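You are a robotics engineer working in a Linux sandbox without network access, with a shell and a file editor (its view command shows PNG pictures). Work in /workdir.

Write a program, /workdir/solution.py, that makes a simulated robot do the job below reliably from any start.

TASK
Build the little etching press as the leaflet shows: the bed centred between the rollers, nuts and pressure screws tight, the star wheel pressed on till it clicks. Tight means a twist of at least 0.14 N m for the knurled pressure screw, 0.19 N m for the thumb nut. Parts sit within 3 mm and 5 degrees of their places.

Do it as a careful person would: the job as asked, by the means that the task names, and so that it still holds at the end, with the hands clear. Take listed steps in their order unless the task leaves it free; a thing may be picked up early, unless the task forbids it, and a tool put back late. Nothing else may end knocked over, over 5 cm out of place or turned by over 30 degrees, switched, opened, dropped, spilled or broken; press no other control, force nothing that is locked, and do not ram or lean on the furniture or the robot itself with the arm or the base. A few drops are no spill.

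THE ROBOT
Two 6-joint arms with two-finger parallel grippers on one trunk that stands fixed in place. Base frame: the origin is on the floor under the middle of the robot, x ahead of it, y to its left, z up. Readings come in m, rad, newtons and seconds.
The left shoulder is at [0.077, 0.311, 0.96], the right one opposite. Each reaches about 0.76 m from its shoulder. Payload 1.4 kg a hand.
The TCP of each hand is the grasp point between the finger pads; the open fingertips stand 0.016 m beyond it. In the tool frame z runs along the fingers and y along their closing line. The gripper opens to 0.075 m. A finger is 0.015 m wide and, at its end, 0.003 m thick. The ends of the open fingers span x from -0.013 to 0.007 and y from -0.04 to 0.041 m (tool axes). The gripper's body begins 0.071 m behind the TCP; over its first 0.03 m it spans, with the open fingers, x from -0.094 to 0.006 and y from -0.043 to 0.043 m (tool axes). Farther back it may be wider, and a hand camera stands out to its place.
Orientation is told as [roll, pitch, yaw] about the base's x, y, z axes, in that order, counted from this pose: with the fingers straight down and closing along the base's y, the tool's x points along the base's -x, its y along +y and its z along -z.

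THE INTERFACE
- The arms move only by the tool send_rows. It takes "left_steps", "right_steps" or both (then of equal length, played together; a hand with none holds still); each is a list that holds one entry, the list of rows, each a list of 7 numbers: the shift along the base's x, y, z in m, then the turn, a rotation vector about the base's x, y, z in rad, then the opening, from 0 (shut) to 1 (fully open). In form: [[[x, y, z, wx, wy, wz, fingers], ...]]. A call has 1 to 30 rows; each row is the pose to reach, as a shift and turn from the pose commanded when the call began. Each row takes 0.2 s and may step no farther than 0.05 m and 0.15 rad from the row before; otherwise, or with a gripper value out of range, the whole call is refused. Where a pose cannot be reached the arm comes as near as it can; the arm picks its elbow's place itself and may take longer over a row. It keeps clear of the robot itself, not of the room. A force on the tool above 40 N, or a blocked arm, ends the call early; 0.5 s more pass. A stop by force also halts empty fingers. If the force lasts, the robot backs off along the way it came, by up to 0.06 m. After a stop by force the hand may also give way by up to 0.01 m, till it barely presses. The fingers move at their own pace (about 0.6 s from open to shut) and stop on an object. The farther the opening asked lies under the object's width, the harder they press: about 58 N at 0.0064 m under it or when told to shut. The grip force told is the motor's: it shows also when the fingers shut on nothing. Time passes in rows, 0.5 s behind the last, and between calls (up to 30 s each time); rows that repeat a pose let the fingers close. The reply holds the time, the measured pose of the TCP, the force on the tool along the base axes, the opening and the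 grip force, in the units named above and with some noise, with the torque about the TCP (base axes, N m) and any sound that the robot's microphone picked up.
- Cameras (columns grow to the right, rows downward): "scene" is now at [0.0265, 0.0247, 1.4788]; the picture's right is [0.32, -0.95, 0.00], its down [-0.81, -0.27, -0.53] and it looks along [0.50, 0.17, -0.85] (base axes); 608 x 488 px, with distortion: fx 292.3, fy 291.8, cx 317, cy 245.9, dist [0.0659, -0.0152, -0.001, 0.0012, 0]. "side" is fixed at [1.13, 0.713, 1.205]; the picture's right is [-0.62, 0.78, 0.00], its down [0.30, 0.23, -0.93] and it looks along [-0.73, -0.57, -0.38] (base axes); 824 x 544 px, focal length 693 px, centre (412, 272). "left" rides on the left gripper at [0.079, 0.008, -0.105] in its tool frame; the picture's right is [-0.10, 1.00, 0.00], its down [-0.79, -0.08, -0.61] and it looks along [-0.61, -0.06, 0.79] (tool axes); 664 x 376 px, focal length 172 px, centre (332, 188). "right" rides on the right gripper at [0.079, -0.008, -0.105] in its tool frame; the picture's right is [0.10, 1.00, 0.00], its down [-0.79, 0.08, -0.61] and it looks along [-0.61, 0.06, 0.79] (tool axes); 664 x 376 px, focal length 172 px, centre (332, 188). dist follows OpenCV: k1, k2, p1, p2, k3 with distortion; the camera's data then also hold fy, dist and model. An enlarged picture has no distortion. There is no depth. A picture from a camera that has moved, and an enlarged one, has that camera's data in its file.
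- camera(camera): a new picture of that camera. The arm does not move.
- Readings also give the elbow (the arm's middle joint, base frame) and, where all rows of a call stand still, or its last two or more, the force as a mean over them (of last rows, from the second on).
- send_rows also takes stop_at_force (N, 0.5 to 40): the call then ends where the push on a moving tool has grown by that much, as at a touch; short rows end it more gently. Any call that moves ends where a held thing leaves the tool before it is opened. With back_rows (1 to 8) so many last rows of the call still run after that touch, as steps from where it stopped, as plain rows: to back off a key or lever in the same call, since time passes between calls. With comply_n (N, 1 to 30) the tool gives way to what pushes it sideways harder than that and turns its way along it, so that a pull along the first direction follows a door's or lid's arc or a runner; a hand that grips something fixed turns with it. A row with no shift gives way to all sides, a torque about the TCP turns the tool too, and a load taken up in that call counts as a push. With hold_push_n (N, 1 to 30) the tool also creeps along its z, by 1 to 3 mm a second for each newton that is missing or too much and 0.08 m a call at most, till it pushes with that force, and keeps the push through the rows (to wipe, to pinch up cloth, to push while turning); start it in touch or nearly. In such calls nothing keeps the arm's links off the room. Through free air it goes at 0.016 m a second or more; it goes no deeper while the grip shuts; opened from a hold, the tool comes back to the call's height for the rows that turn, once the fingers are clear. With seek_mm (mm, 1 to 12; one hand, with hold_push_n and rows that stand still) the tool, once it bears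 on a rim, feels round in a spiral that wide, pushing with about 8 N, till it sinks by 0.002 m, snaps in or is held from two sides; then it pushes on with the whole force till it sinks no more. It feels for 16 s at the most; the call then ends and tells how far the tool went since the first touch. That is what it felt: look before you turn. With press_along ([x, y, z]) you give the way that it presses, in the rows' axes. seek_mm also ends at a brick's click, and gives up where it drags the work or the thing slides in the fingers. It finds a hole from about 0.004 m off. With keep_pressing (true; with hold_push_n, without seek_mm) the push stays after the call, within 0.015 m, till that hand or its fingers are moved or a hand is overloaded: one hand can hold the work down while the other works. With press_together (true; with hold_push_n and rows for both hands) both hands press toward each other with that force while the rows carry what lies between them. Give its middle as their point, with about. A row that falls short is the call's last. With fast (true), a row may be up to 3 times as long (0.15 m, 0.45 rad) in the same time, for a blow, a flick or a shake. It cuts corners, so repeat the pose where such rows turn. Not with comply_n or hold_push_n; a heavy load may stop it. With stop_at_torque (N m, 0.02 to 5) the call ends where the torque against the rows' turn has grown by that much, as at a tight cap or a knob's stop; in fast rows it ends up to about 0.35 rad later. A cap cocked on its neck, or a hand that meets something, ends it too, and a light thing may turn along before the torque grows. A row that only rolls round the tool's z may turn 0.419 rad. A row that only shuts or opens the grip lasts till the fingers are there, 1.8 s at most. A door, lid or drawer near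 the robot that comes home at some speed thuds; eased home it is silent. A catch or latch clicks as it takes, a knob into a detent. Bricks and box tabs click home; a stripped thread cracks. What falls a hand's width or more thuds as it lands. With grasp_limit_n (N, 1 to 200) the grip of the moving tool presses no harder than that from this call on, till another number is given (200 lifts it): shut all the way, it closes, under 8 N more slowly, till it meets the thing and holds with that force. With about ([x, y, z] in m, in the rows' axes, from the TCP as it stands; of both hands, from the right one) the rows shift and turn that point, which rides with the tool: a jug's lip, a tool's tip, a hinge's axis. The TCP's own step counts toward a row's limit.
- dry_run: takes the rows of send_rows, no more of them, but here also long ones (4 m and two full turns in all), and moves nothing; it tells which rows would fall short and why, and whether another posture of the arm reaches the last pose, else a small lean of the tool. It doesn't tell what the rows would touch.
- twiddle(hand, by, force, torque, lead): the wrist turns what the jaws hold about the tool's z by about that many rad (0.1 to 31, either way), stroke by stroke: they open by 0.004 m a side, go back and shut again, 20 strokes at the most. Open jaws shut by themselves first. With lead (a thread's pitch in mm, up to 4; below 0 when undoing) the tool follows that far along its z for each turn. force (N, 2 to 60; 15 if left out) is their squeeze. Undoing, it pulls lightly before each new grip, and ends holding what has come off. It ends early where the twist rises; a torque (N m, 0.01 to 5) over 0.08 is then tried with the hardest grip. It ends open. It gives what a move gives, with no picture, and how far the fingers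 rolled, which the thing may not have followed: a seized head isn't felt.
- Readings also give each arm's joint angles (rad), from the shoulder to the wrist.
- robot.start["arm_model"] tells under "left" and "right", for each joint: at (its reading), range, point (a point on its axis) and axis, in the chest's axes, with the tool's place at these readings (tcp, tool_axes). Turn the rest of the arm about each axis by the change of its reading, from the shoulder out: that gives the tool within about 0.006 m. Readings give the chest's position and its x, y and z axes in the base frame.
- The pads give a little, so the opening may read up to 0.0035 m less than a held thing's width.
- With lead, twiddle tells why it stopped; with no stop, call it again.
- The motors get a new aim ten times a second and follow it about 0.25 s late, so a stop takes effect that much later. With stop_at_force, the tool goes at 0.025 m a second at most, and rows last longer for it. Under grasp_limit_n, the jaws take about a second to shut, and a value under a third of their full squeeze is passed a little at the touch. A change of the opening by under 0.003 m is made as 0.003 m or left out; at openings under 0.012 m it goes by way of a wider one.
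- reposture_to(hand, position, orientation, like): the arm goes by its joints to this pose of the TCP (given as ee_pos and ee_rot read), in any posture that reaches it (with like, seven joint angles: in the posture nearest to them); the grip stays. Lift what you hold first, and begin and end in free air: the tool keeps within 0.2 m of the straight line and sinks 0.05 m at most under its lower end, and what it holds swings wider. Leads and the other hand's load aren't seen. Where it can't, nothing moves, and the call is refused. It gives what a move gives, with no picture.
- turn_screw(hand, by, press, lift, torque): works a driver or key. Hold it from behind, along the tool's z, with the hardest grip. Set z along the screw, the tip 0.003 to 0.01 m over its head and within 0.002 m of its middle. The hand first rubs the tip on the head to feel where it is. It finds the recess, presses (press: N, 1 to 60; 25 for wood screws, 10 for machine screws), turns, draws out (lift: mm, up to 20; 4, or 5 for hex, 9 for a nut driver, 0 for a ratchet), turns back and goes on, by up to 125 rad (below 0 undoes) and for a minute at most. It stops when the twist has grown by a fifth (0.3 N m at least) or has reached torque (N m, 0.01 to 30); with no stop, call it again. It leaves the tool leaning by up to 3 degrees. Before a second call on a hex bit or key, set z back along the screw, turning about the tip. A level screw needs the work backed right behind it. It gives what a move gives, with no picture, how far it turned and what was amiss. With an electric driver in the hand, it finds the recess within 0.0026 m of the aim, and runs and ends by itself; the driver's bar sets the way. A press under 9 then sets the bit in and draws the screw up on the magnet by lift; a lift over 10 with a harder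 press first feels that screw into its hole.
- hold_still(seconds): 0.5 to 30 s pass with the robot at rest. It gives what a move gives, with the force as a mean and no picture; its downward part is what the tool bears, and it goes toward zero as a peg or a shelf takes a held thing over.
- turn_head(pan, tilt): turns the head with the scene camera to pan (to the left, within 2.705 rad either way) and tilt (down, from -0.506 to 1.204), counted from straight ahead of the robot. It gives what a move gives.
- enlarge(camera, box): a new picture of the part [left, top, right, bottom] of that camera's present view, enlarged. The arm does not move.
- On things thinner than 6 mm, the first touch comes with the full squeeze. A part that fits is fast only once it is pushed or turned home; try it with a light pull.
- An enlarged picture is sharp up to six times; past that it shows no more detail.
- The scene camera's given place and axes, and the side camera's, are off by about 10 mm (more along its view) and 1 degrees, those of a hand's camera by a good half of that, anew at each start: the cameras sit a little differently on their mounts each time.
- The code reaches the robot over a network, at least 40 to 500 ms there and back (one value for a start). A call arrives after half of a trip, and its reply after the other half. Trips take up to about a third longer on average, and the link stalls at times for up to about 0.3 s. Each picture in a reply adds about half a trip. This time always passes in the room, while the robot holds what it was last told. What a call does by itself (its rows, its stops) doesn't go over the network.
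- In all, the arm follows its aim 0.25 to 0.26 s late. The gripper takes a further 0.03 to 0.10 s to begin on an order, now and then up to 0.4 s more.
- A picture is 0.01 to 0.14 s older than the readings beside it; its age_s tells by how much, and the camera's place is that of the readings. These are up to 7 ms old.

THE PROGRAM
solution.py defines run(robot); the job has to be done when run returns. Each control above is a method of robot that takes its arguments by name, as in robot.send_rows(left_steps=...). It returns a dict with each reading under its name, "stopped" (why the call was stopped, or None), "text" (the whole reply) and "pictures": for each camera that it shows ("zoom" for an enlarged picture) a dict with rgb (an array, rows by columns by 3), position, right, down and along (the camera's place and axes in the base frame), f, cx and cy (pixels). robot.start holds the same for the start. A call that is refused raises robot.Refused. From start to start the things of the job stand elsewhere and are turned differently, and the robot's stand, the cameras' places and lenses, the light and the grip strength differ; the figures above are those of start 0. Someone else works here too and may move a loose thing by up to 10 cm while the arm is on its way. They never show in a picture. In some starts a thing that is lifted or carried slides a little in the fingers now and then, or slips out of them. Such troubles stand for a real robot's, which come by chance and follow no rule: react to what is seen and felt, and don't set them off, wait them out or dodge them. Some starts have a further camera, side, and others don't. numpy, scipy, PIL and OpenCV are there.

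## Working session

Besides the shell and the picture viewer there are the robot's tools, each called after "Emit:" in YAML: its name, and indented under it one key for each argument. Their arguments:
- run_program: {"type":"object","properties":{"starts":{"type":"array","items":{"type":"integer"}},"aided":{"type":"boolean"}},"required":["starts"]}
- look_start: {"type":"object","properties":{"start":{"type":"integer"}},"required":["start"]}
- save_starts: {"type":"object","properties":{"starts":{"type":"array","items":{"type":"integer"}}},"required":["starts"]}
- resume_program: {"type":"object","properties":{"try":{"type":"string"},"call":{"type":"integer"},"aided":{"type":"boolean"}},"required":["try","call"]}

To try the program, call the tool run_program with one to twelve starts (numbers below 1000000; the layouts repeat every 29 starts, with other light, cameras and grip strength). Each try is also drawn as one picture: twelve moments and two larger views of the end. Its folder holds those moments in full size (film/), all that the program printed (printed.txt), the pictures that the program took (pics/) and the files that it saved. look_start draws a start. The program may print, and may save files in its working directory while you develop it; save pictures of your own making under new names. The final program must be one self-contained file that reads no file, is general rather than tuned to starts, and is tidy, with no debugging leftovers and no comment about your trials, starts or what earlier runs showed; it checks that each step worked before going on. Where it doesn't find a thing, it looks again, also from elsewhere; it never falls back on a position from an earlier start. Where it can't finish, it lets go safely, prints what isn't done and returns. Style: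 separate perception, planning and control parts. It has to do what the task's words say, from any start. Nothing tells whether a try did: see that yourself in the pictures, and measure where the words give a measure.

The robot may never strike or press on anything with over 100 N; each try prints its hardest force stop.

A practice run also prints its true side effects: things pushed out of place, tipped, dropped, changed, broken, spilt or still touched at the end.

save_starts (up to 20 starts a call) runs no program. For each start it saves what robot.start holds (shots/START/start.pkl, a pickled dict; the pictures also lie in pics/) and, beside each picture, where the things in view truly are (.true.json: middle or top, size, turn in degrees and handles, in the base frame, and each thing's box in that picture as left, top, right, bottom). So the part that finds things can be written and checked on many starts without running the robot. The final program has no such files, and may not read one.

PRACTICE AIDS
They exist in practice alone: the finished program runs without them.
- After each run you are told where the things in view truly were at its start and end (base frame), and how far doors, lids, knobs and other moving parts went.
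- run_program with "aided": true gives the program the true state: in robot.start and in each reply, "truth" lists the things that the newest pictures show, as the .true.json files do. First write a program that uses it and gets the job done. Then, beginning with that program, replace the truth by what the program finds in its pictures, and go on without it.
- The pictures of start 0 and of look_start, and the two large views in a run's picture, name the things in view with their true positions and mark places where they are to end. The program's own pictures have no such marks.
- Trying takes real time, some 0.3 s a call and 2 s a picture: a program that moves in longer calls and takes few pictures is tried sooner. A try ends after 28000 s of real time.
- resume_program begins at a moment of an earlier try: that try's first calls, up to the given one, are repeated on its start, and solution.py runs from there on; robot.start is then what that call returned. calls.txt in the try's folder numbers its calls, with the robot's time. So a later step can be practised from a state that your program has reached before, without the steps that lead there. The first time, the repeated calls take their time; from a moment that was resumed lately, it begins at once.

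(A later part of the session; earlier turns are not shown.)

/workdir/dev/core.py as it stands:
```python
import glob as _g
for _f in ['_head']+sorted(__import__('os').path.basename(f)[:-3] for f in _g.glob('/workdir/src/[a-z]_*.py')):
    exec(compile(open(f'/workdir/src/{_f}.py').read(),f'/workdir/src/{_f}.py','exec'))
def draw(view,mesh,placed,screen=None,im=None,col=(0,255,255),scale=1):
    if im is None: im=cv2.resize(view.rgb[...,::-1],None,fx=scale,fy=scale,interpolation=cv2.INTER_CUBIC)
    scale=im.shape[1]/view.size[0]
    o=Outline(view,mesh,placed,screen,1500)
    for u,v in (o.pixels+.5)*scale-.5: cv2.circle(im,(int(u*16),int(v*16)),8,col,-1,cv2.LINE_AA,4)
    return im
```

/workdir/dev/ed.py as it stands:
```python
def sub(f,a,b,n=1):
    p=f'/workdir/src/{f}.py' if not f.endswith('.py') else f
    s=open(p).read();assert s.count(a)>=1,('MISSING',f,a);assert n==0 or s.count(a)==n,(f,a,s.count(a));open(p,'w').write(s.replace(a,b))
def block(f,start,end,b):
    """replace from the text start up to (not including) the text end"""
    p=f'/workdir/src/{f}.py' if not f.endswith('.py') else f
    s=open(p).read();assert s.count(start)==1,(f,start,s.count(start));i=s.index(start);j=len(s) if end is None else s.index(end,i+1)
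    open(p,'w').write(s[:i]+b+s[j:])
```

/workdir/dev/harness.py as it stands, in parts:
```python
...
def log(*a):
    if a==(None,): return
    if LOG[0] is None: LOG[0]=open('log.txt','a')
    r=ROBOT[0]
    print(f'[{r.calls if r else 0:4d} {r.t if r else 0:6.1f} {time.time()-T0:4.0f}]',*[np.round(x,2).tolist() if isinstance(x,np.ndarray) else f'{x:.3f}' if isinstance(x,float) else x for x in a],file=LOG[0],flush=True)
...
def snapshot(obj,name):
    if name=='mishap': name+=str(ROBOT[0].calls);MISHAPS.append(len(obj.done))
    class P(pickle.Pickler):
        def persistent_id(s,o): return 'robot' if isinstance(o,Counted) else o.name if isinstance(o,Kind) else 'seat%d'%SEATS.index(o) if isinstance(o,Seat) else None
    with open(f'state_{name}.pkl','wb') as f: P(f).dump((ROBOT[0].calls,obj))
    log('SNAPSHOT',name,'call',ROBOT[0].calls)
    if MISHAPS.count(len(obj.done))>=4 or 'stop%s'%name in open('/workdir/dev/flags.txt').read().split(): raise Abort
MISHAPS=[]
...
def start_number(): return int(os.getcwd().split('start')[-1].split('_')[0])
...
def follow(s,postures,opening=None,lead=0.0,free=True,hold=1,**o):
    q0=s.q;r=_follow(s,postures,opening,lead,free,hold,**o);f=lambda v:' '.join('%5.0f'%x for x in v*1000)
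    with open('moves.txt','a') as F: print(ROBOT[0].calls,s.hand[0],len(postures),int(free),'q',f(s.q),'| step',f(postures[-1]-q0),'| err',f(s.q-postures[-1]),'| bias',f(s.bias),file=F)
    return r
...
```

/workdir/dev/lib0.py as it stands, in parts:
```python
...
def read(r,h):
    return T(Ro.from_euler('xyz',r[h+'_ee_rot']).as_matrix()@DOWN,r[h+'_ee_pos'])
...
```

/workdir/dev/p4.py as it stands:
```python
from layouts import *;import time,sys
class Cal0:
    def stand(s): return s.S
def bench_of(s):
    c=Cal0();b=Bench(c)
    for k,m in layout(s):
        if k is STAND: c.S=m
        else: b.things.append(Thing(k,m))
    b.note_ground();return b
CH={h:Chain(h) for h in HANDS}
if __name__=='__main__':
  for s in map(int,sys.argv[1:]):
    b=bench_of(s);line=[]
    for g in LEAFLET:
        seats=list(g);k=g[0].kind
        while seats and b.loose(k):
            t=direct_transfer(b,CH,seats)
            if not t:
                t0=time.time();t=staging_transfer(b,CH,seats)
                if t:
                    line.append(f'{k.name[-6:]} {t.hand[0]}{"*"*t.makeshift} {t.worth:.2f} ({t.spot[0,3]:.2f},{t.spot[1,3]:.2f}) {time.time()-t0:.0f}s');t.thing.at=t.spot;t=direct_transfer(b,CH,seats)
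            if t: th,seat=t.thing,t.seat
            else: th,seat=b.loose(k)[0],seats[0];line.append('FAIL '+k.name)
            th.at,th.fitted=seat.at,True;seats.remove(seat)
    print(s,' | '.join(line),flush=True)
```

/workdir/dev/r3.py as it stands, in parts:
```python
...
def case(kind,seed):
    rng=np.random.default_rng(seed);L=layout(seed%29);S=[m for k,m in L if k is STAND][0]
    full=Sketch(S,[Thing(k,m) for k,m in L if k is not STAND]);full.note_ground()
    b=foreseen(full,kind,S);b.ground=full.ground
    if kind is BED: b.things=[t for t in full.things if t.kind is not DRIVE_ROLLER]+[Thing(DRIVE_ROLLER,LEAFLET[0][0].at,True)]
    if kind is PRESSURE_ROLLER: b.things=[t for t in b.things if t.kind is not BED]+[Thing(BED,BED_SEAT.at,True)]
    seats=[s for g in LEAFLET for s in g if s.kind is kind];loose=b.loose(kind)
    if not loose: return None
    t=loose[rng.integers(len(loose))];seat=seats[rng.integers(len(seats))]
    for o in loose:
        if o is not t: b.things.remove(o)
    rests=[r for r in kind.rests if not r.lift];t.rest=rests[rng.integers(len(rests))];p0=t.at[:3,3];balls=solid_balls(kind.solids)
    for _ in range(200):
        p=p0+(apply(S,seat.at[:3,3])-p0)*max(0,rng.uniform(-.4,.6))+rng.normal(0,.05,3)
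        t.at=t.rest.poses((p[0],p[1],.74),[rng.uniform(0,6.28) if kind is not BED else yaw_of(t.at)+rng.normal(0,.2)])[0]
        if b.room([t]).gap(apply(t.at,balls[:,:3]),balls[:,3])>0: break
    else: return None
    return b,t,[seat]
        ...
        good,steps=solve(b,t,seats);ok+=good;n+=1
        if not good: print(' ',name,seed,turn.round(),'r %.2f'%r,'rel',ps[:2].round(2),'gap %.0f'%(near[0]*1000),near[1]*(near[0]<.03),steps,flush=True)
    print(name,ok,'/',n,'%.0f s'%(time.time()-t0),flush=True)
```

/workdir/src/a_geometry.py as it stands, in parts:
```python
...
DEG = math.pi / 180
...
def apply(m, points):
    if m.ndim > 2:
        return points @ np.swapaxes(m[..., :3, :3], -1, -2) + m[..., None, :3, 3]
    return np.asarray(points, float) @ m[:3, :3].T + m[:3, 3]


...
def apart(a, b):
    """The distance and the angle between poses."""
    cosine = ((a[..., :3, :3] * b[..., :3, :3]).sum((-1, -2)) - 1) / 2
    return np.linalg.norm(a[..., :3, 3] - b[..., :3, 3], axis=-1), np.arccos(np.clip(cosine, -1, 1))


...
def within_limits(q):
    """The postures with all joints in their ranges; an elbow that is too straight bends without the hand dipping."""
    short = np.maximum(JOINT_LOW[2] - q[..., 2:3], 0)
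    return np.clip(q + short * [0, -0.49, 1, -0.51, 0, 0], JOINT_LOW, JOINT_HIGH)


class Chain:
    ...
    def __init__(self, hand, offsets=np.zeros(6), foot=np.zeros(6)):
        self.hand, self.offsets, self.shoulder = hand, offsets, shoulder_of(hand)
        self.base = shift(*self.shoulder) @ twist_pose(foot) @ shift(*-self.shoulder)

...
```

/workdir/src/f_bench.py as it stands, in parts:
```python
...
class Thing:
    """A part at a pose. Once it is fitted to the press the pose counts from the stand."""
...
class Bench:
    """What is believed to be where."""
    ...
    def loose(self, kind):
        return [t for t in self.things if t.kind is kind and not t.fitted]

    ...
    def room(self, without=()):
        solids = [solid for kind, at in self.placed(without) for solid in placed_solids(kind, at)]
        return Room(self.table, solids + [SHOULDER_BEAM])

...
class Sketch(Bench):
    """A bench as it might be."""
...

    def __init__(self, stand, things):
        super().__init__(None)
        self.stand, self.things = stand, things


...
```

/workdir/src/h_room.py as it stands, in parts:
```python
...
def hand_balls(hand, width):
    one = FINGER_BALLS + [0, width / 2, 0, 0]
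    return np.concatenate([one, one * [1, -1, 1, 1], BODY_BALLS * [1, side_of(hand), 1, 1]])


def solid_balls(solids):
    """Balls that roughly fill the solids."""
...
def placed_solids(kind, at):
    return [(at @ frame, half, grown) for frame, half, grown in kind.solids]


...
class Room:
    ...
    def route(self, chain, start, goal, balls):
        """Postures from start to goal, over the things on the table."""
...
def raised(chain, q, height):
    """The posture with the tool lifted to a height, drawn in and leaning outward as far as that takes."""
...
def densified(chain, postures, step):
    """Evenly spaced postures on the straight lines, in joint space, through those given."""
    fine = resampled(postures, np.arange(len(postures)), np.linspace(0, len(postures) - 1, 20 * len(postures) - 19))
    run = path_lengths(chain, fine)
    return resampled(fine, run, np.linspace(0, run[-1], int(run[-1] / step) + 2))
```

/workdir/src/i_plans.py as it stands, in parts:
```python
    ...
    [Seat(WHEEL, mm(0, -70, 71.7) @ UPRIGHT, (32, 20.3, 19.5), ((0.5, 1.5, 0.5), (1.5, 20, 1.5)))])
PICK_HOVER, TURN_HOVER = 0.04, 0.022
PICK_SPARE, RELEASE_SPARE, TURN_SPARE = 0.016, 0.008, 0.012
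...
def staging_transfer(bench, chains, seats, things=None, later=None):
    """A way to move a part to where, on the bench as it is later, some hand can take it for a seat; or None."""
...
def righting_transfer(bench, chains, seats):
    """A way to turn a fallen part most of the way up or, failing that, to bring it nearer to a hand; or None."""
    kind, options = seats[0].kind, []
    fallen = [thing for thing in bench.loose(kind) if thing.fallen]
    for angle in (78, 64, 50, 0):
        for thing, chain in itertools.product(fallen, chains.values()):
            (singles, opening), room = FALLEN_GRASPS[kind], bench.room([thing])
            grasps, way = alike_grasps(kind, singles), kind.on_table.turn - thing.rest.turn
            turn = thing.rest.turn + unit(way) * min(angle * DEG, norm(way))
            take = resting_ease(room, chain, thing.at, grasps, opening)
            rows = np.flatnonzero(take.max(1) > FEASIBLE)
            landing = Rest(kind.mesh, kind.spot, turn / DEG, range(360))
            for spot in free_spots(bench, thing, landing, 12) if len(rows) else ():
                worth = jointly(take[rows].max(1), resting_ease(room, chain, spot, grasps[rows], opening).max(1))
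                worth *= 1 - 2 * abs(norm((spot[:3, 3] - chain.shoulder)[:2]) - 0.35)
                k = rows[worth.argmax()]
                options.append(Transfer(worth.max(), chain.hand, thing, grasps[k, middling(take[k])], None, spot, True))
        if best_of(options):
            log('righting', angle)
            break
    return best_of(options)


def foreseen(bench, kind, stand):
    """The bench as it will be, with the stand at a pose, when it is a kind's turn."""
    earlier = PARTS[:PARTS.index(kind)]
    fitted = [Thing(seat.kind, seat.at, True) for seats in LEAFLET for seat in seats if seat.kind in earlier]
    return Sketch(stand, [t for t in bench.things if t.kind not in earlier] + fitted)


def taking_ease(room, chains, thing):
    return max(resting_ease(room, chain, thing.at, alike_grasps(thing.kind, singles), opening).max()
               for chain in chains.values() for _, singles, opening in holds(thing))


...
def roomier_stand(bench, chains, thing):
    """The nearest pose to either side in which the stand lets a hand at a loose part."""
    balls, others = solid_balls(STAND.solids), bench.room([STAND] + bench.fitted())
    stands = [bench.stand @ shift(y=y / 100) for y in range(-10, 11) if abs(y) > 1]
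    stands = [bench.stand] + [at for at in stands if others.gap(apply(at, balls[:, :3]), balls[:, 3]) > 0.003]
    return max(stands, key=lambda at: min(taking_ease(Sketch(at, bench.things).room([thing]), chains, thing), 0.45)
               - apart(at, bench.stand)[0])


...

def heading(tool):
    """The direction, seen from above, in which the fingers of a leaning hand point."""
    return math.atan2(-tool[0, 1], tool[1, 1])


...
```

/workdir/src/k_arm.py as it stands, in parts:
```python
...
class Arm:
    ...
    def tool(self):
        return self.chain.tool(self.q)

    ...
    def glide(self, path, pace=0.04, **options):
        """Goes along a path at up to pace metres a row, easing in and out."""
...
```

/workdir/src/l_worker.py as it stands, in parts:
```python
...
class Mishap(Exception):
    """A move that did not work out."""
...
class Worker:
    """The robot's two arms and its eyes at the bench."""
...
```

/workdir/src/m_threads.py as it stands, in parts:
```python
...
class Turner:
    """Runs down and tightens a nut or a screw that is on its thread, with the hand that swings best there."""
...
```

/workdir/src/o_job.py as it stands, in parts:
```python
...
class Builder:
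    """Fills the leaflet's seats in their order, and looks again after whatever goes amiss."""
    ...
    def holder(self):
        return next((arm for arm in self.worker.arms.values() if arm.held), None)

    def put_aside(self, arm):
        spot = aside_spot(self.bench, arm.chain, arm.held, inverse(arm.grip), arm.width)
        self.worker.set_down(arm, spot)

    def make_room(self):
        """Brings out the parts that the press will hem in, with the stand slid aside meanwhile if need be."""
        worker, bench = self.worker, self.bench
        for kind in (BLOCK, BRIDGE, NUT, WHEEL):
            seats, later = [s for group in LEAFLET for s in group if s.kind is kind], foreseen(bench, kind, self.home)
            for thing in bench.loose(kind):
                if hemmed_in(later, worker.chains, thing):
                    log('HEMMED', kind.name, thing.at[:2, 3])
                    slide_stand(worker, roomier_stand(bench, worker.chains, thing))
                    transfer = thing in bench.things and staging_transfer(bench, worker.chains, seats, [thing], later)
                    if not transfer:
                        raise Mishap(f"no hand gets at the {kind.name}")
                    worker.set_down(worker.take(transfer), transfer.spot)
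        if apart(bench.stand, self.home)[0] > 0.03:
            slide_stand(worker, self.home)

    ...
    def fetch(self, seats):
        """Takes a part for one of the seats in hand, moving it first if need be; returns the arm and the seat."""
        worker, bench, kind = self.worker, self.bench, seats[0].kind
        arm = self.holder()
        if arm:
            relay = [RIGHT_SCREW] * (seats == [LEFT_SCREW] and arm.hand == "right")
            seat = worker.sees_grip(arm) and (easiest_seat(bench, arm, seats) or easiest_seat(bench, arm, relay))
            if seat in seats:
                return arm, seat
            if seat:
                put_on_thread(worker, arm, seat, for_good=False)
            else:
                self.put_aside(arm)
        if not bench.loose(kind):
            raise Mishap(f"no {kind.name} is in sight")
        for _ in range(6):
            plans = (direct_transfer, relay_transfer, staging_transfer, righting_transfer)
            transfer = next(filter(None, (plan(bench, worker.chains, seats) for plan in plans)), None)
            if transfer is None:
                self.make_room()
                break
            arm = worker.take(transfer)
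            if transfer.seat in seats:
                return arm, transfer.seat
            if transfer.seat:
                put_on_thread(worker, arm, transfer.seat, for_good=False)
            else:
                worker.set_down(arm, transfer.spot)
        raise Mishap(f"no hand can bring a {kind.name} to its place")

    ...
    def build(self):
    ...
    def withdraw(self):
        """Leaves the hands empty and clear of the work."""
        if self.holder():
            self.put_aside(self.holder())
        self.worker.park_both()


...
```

```bash
cd /workdir/dev && sed -i 's/near\[1\]\*(near\[0\]<.03)/near[1]*bool(near[0]<.03)/' r3.py; (timeout 560 python r3.py 40 BLOCK BRIDGE WHEEL DRIVE_ROLLER > /tmp/a.txt 2>&1 &  timeout 560 python r3.py 40 NUT SCREW BED PRESSURE_ROLLER > /tmp/b.txt 2>&1; wait); cat /tmp/a.txt /tmp/b.txt
```

```text
  BLOCK 5 [0. 0. 0.] r 0.68 rel [ 0.14 -0.12] gap 30  []
  BLOCK 10 [ 0. 22.  0.] r 0.55 rel [ 0.14 -0.04] gap 12 stand []
  BLOCK 19 [ 0. 22.  0.] r 0.42 rel [-0.04 -0.38] gap 6 thumb nut []
  BLOCK 26 [ 0. 90.  0.] r 0.59 rel [ 0.08 -0.37] gap 14 screw holder []
  BLOCK 37 [ 0. 90.  0.] r 0.39 rel [-0.13  0.09] gap 17 stand ['right', 'right', 'right', 'right', 'right', 'right', 'right']
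  BLOCK 38 [ 0. 22.  0.] r 0.44 rel [-0.13  0.02] gap 6 stand []
BLOCK 34 / 40 77 s
  BRIDGE 0 [90.  0.  0.] r 0.52 rel [0.14 0.39] gap 30  ['right', 'right', 'right', 'right', 'right', 'right', 'right']
  BRIDGE 1 [179.   0.   0.] r 0.53 rel [-0.01  0.5 ] gap 30  []
  BRIDGE 4 [179.   0.   0.] r 0.57 rel [0.13 0.08] gap 3 stand []
  BRIDGE 6 [90.  0.  0.] r 0.58 rel [0.18 0.19] gap 30  []
  BRIDGE 7 [179.   0.   0.] r 0.44 rel [-0.02  0.26] gap 30  ['right', 'right', 'right', 'right', 'right', 'right', 'right']
  BRIDGE 9 [179.   0.   0.] r 0.71 rel [0.21 0.32] gap 30  []
  BRIDGE 11 [179.   0.   0.] r 0.60 rel [0.12 0.3 ] gap 30  ['right', 'right', 'right', 'right', 'right', 'right', 'right']
  BRIDGE 12 [179.   0.   0.] r 0.53 rel [0.04 0.41] gap 30  ['right', 'right', 'right', 'right', 'right', 'right', 'right']
  BRIDGE 13 [179.   0.   0.] r 0.61 rel [0.03 0.16] gap 30  []
  BRIDGE 14 [90.  0.  0.] r 0.48 rel [0.04 0.19] gap 7 roller cradle ['right', 'right', 'right', 'right', 'right', 'right', 'right']
  BRIDGE 15 [179.   0.   0.] r 0.45 rel [0.03 0.29] gap 30  ['right', 'right', 'right', 'right', 'right', 'right', 'right']
  BRIDGE 16 [179.   0.   0.] r 0.65 rel [0.17 0.3 ] gap 30  []
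  BRIDGE 19 [90.  0.  0.] r 0.59 rel [0.07 0.48] gap 30  []
  BRIDGE 21 [90.  0.  0.] r 0.53 rel [0.01 0.52] gap 30  ['right', 'right', 'right', 'right', 'right', 'right', 'right']
  BRIDGE 22 [90.  0.  0.] r 0.58 rel [0.16 0.26] gap 30  ['right', 'right', 'right', 'right', 'right', 'right', 'right']
  BRIDGE 23 [90.  0.  0.] r 0.56 rel [0.  0.5] gap 30  ['right', 'right', 'right', 'right', 'right', 'right', 'right']
  BRIDGE 24 [179.   0.   0.] r 0.53 rel [0.13 0.28] gap 30  ['right', 'right', 'right', 'right', 'right', 'right', 'right']
  BRIDGE 25 [179.   0.   0.] r 0.53 rel [0.   0.19] gap 30  ['right', 'right', 'right', 'right', 'right', 'right', 'right']
  BRIDGE 26 [90.  0.  0.] r 0.39 rel [-0.17  0.29] gap 30  ['right', 'right', 'right', 'right', 'right', 'right', 'right']
  BRIDGE 29 [90.  0.  0.] r 0.49 rel [0.11 0.38] gap 30  ['right', 'right', 'right', 'right', 'right', 'right', 'right']
  BRIDGE 30 [179.   0.   0.] r 0.55 rel [0.04 0.44] gap 30  []
  BRIDGE 31 [90.  0.  0.] r 0.52 rel [0.09 0.12] gap 30  ['right', 'right', 'right', 'right', 'right', 'right', 'right']
  BRIDGE 32 [179.   0.   0.] r 0.66 rel [0.12 0.19] gap 30  []
  BRIDGE 33 [90.  0.  0.] r 0.70 rel [0.27 0.07] gap 30  []
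  BRIDGE 35 [179.   0.   0.] r 0.53 rel [0.12 0.17] gap 30  ['right', 'right', 'right', 'right', 'right', 'right', 'right']
  BRIDGE 36 [90.  0.  0.] r 0.50 rel [0.04 0.25] gap 30  ['right', 'right', 'right', 'right', 'right', 'right', 'right']
  BRIDGE 37 [90.  0.  0.] r 0.57 rel [0.08 0.53] gap 30  ['right', 'right', 'right', 'right', 'right', 'right', 'right']
BRIDGE 13 / 40 315 s
WHEEL 40 / 40 19 s
  DRIVE_ROLLER 32 [0. 0. 0.] r 0.23 rel [-0.34  0.22] gap 30  []
DRIVE_ROLLER 39 / 40 147 s
  NUT 1 [  0. 179.   0.] r 0.26 rel [-0.23 -0.25] gap 30  ['right', 'right', 'right', 'right', 'right', 'right', 'right']
NUT 39 / 40 168 s
  SCREW 5 [ 0. 74.  0.] r 0.73 rel [ 0.21 -0.31] gap 19 screw holder []
  SCREW 19 [ 0. 90.  0.] r 0.53 rel [ 0.06 -0.35] gap 4 screw holder []
  SCREW 28 [ 0. 74.  0.] r 0.73 rel [ 0.32 -0.39] gap 30  []
SCREW 37 / 40 276 s
BED 40 / 40 3 s
PRESSURE_ROLLER 40 / 40 105 s
```

```bash
cd /workdir/dev && cat > /tmp/e.py <<'E'
import sys;sys.path.insert(0,'/workdir/dev')
from ed import *
sub('f_bench','''    def __init__(self, stand, things):
        super().__init__(None)
        self.stand, self.things = stand, things
''','''    def __init__(self, bench, stand, things):
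        super().__init__(None)
        self.stand, self.things, self.ground = stand, things, bench.ground
''')
sub('i_plans','Sketch(stand, [','Sketch(bench, stand, [')
sub('i_plans','''    return max(stands, key=lambda at: min(taking_ease(Sketch(at, bench.things).room([thing]), chains, thing), 0.45)
               - apart(at, bench.stand)[0])
''','''    eases = [taking_ease(Sketch(bench, at, bench.things).room([thing]), chains, thing) for at in stands]
    return stands[int(np.argmax(np.minimum(eases, 0.45) - apart(np.array(stands), bench.stand)[0]))]
''')
sub('i_plans','for angle in (78, 64, 50, 0):','for angle, lift in ((78, 0), (64, 0), (50, 0), (64, 12), (50, 12), (0, 0)):')
sub('i_plans','turn / DEG, range(360))','turn / DEG, range(360), lift)')
sub('i_plans','''PICK_HOVER, TURN_HOVER = 0.04, 0.022''','''SEATS_OF = {kind: [seat for seats in LEAFLET for seat in seats if seat.kind is kind] for kind in PARTS}
SMALL_PARTS = BLOCK, BRIDGE, NUT, WHEEL
PICK_HOVER, TURN_HOVER = 0.04, 0.022''')
sub('i_plans','''    fitted = [Thing(seat.kind, seat.at, True) for seats in LEAFLET for seat in seats if seat.kind in earlier]''','''    fitted = [Thing(other, seat.at, True) for other in earlier for seat in SEATS_OF[other]]''')
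sub('i_plans','''def heading(tool):''','''def next_transfer(bench, chains, seats):
    """The plainest way to get a part for one of the seats on its way, or None."""
    plans = direct_transfer, relay_transfer, staging_transfer, righting_transfer
    return next(filter(None, (plan(bench, chains, seats) for plan in plans)), None)


def clearing_transfer(bench, chains, seats):
    """A way to move another small part that keeps the hands from the one that is wanted, or None."""
    wanted = bench.loose(seats[0].kind)
    others = [other for kind in SMALL_PARTS for other in bench.loose(kind) if other not in wanted]
    others.sort(key=lambda other: min(apart(other.at, thing.at)[0] for thing in wanted) - other.kind.radius)
    if not next_transfer(Sketch(bench, bench.stand, [t for t in bench.things if t not in others[:2]]), chains, seats):
        return None
    kind = others[0].kind
    return staging_transfer(bench, chains, SEATS_OF[kind], others[:1], foreseen(bench, kind, bench.stand))


def heading(tool):''')
sub('o_job','''        for kind in (BLOCK, BRIDGE, NUT, WHEEL):
            seats, later = [s for group in LEAFLET for s in group if s.kind is kind], foreseen(bench, kind, self.home)''','''        for kind in SMALL_PARTS:
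            seats, later = SEATS_OF[kind], foreseen(bench, kind, self.home)''')
sub('o_job','''            plans = (direct_transfer, relay_transfer, staging_transfer, righting_transfer)
            transfer = next(filter(None, (plan(bench, worker.chains, seats) for plan in plans)), None)
''','''            transfer = next_transfer(bench, worker.chains, seats) or clearing_transfer(bench, worker.chains, seats)
''')
sub('/workdir/dev/r3.py',"full=Sketch(S,","full=Sketch(Bench(None),S,")
E
python /tmp/e.py; grep -n "def apart" -A6 ../src/a_geometry.py; (timeout 560 python r3.py 40 BLOCK > /tmp/a.txt 2>&1 &  timeout 560 python r3.py 30 BRIDGE > /tmp/b.txt 2>&1; wait); cat /tmp/a.txt /tmp/b.txt
```

```text
108:def apart(a, b):
109-    """The distance and the angle between poses."""
110-    cosine = ((a[..., :3, :3] * b[..., :3, :3]).sum((-1, -2)) - 1) / 2
111-    return np.linalg.norm(a[..., :3, 3] - b[..., :3, 3], axis=-1), np.arccos(np.clip(cosine, -1, 1))
112-
113-
114-def turned_about(m, point, vector):
  BLOCK 10 [ 0. 22.  0.] r 0.55 rel [ 0.14 -0.04] gap 12 stand []
  BLOCK 26 [ 0. 90.  0.] r 0.59 rel [ 0.08 -0.37] gap 14 screw holder []
  BLOCK 38 [ 0. 22.  0.] r 0.44 rel [-0.13  0.02] gap 6 stand []
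BLOCK 37 / 40 76 s
  BRIDGE 1 [179.   0.   0.] r 0.53 rel [-0.01  0.5 ] gap 30  []
  BRIDGE 4 [179.   0.   0.] r 0.57 rel [0.13 0.08] gap 3 stand []
  BRIDGE 6 [90.  0.  0.] r 0.58 rel [0.18 0.19] gap 30  []
  BRIDGE 9 [179.   0.   0.] r 0.71 rel [0.21 0.32] gap 30  []
  BRIDGE 13 [179.   0.   0.] r 0.61 rel [0.03 0.16] gap 30  []
  BRIDGE 16 [179.   0.   0.] r 0.65 rel [0.17 0.3 ] gap 30  []
  BRIDGE 19 [90.  0.  0.] r 0.59 rel [0.07 0.48] gap 30  []
BRIDGE 23 / 30 39 s
```

```bash
cd /workdir && grep -h -A12 "TRANSFER.*makeshift" runs/04*/log.txt | grep "TRANSFER\|width\|MISHAP" | cut -c1-120; grep -l "TRANSFER.*makeshift" runs/0[34]*/log.txt; cd dev; python p4.py 11 14 16 18 19 24 25 26 27 28 12
```

```text
[  96  117.8  115] TRANSFER bridge left 0.245 makeshift [0.38, 0.06] tilt 54.000
[ 112  143.4  136] width 0.017 [1.5, -0.8, 0.1]
[ 234  396.9  323] TRANSFER bearing block right 0.402 makeshift [0.38, 0.02] tilt 50.000
[ 249  421.9  335] width 0.025 [-1.1, -0.7, -0.3]
[ 258  433.9  344] TRANSFER bearing block left 0.713  None tilt 10.000
[  88  104.4  115] TRANSFER bridge left 0.492 makeshift [0.36, 0.2] tilt 50.000
[  99  124.3  127] width 0.017 [1.1, 0.0, -0.4]
[ 108  138.7  141] MISHAP the bridge did not stay where it was put
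[ 278  352.2  296] TRANSFER bridge left 0.412 makeshift [0.6, 0.28] tilt 54.000
[ 293  372.4  309] width 0.018 [0.2, 0.0, 1.0]
[ 302  385.9  318] TRANSFER bridge left 0.808  None tilt 45.000
[ 269  374.5  284] TRANSFER bridge left 0.602 makeshift [0.58, 0.32] tilt 40.000
[ 285  400.3  302] width 0.017 [-0.6, -0.4, 0.1]
[ 294  413.0  312] TRANSFER bridge left 0.920  None tilt 45.000
[ 289  503.8  349] TRANSFER bearing block right 0.403 makeshift [0.29, -0.04] tilt 75.000
[ 305  536.0  362] width 0.000 [-2.0, -1.2, 0.2]
[ 305  536.0  362] MISHAP the fingers missed the bearing block
[ 313  546.2  371] TRANSFER bearing block right 0.420 makeshift [0.3, -0.04] tilt 45.000
[ 329  575.9  383] width 0.000 [-1.0, -1.0, 0.5]
[ 329  575.9  383] MISHAP the fingers missed the bearing block
[ 215  292.2  236] TRANSFER bearing block right 0.351 makeshift [0.46, 0.0] tilt 50.000
[ 228  316.5  248] width 0.025 [-0.3, -0.4, 0.7]
[ 237  328.2  257] TRANSFER bearing block left 0.606  None tilt 20.000
[ 309  422.0  329] TRANSFER bridge left 0.519 makeshift [0.54, 0.4] tilt 54.000
[ 324  444.2  343] width 0.018 [0.0, 0.1, 0.2]
[ 333  456.9  352] TRANSFER bridge left 1.043  None tilt 40.000
[ 320  397.3  369] TRANSFER bridge left 0.410 makeshift [0.6, 0.28] tilt 54.000
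[ 336  418.9  387] width 0.018 [-0.4, 0.2, 0.8]
[ 345  431.7  399] TRANSFER bridge left 0.814  None tilt 45.000
[ 238  390.1  322] TRANSFER bridge left 0.586 makeshift [0.5, 0.26] tilt 54.000
[ 253  422.6  342] width 0.017 [-0.6, -0.3, 0.3]
[ 262  438.0  357] TRANSFER bridge left 1.137  None tilt 25.000
[ 295  492.0  408] TRANSFER bridge left 0.556 makeshift [0.58, 0.42] tilt 45.000
[ 311  521.9  431] width 0.017 [0.2, 0.7, -0.2]
[ 320  536.7  445] TRANSFER bridge left 0.991  None tilt 45.000
[  88  105.6  122] TRANSFER bridge left 0.404 makeshift [0.36, 0.18] tilt 50.000
[ 100  127.0  134] width 0.017 [2.5, 0.0, 0.4]
[ 300  497.9  377] TRANSFER bridge left 0.615 makeshift [0.54, 0.16] tilt 50.000
[ 316  527.5  399] width 0.017 [0.1, 0.2, 0.5]
[ 325  543.9  413] TRANSFER bridge left 1.106  None tilt 30.000
[ 228  287.5  246] TRANSFER bearing block left 0.521 makeshift [0.32, 0.18] tilt 15.000
[ 236  301.8  254] width 0.033 [0.2, -0.3, 0.5]
[ 245  313.3  262] TRANSFER bearing block left 0.731  None tilt 10.000
[ 269  341.4  291] TRANSFER bridge left 0.628 makeshift [0.58, 0.3] tilt 45.000
[ 285  365.2  310] width 0.017 [-0.6, -0.2, 0.8]
[ 294  377.5  321] TRANSFER bridge left 1.106  None tilt 30.000
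[ 327  416.2  355] TRANSFER bridge left 0.421 makeshift [0.52, 0.32] tilt 54.000
[ 343  440.1  372] width 0.017 [-0.4, -0.1, 0.6]
[ 352  452.6  384] TRANSFER bridge left 1.074  None tilt 35.000
[ 236  396.6  315] TRANSFER bridge left 0.608 makeshift [0.56, 0.18] tilt 40.000
[ 252  426.4  336] width 0.018 [-0.3, 0.1, 1.1]
[ 261  441.7  348] TRANSFER bridge left 1.043  None tilt 40.000
[ 290  487.2  386] TRANSFER bridge left 0.467 makeshift [0.36, 0.16] tilt 54.000
[ 305  515.7  407] width 0.017 [-0.9, 0.3, 0.9]
[ 314  531.5  423] TRANSFER bridge right 1.074  None tilt 35.000
[ 209  351.3  280] TRANSFER bearing block left 0.424 makeshift [0.48, 0.24] tilt 55.000
[ 222  381.9  295] width 0.034 [0.6, -0.2, -0.2]
[ 231  397.9  306] TRANSFER bearing block left 0.793  None tilt 5.000
[ 298  461.5  359] TRANSFER bridge left 0.629 makeshift [0.38, 0.56] tilt 50.000
[ 313  486.4  377] width 0.017 [0.2, -1.0, -0.2]
[ 322  500.6  392] TRANSFER bridge left 1.169  None tilt 20.000
runs/030_start0/log.txt
runs/030_start17/log.txt
runs/035_start0/log.txt
runs/035_start17/log.txt
runs/039_start0/log.txt
runs/039_start13/log.txt
runs/039_start17/log.txt
runs/039_start9/log.txt
runs/041_start21/log.txt
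runs/041_start23/log.txt
runs/041_start5/log.txt
runs/042_start13/log.txt
runs/042_start2/log.txt
runs/042_start20/log.txt
runs/042_start23/log.txt
runs/044_start13/log.txt
runs/044_start4/log.txt
runs/044_start5/log.txt
runs/046_start10/log.txt
runs/046_start11/log.txt
runs/046_start14/log.txt
runs/046_start15/log.txt
runs/046_start20/log.txt
11  block l* 0.51 (0.40,0.24) 3s | bridge l* 0.63 (0.58,0.26) 5s | bridge l* 0.44 (0.56,0.46) 2s
14 bridge l* 0.61 (0.60,0.24) 6s | bridge l* 0.44 (0.42,0.12) 2s
16  block l 0.71 (0.32,0.14) 2s | bridge l* 0.53 (0.56,0.22) 3s
18 bridge l* 0.51 (0.64,0.30) 3s
19 roller l 1.26 (0.56,0.36) 8s | bridge l* 0.61 (0.56,0.30) 3s
24 
25 bridge l* 0.43 (0.58,0.26) 3s | mb nut r 1.12 (0.38,-0.22) 10s
26  block r 0.65 (0.40,-0.24) 2s
27 
28 roller l 1.26 (0.34,0.30) 8s | bridge l* 0.65 (0.52,0.28) 3s
12 
```

```bash
cd /workdir && cat > dev/exp.py <<'E'
"""drop test: lets go of each part once on its way, to exercise the recovery"""
from harness import *
import harness
def main(old):
    robot=ROBOT[0];rng=np.random.default_rng(start_number());count={};flags=open('/workdir/dev/flags.txt').read().split()
    _move=Worker.move
    most={DRIVE_ROLLER:start_number()%3==0,PRESSURE_ROLLER:start_number()%3==1,BED:0,BLOCK:2,BRIDGE:1,NUT:2,SCREW:1,WHEEL:1}
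    if 'nodrop' in flags: most={k:0 for k in most}
    def move(s,arm,goal,opening=None,spare=0.0):
        k=arm.held.kind if arm.held else None;n=len(B.done)
        if k is None or len(count.setdefault(k,set()))>=most[k] or n in count[k]: return _move(s,arm,goal,opening,spare)
        count[k].add(n)
        balls=np.concatenate([hand_balls(arm.hand,.075),solid_balls(placed_solids(k,arm.grip))])
        path=s.bench.room().route(arm.chain,arm.q,goal,balls);cut=max(3,int(len(path)*rng.uniform(0,.5)))
        part=path[:cut].copy();odd=k in (BLOCK,NUT,BRIDGE) and rng.random()<.7
        if odd:
            top=raised(arm.chain,part[-1],s.bench.table+.13);t=top.copy();t[5]-=np.sign(t[5])*rng.uniform(.5,1.2);t[3]+=rng.uniform(.2,.6)
            part=densified(arm.chain,list(part)+[top,within_limits(t[None])[0]],.008)
        arm.glide(part);here=apply(arm.tool,PINCH)
        on=raised(arm.chain,arm.q,arm.tool[2,3]+.03)
        arm.follow(list(np.linspace(arm.q,on,5)),.075)
        log('DROPPED',k.name,here*1000,odd)
        raise Mishap('dropped')
    Worker.move=move
    Turner.work=lambda s:None
    B=Builder(robot);_adv=Builder.advance;fails={}
    harness.snapshot.__globals__['MISHAPS']=type('L',(list,),{'count':lambda s,x:0})()
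    def advance(s,seats):
        n=len(s.done)
        if fails.get(n,0)>=4:
            log('GAVEUP',seats[0].kind.name)
            if n<3: raise Abort
            if s.holder(): s.put_aside(s.holder())
            s.done.append(seats[0]);return
        try: return _adv(s,seats)
        except Mishap: fails[n]=fails.get(n,0)+1;raise
    Builder.advance=advance
    B.build();B.withdraw()
E
echo "exp" > dev/flags.txt; cd dev; python -c "import exp"
```

```text
(no output)
```

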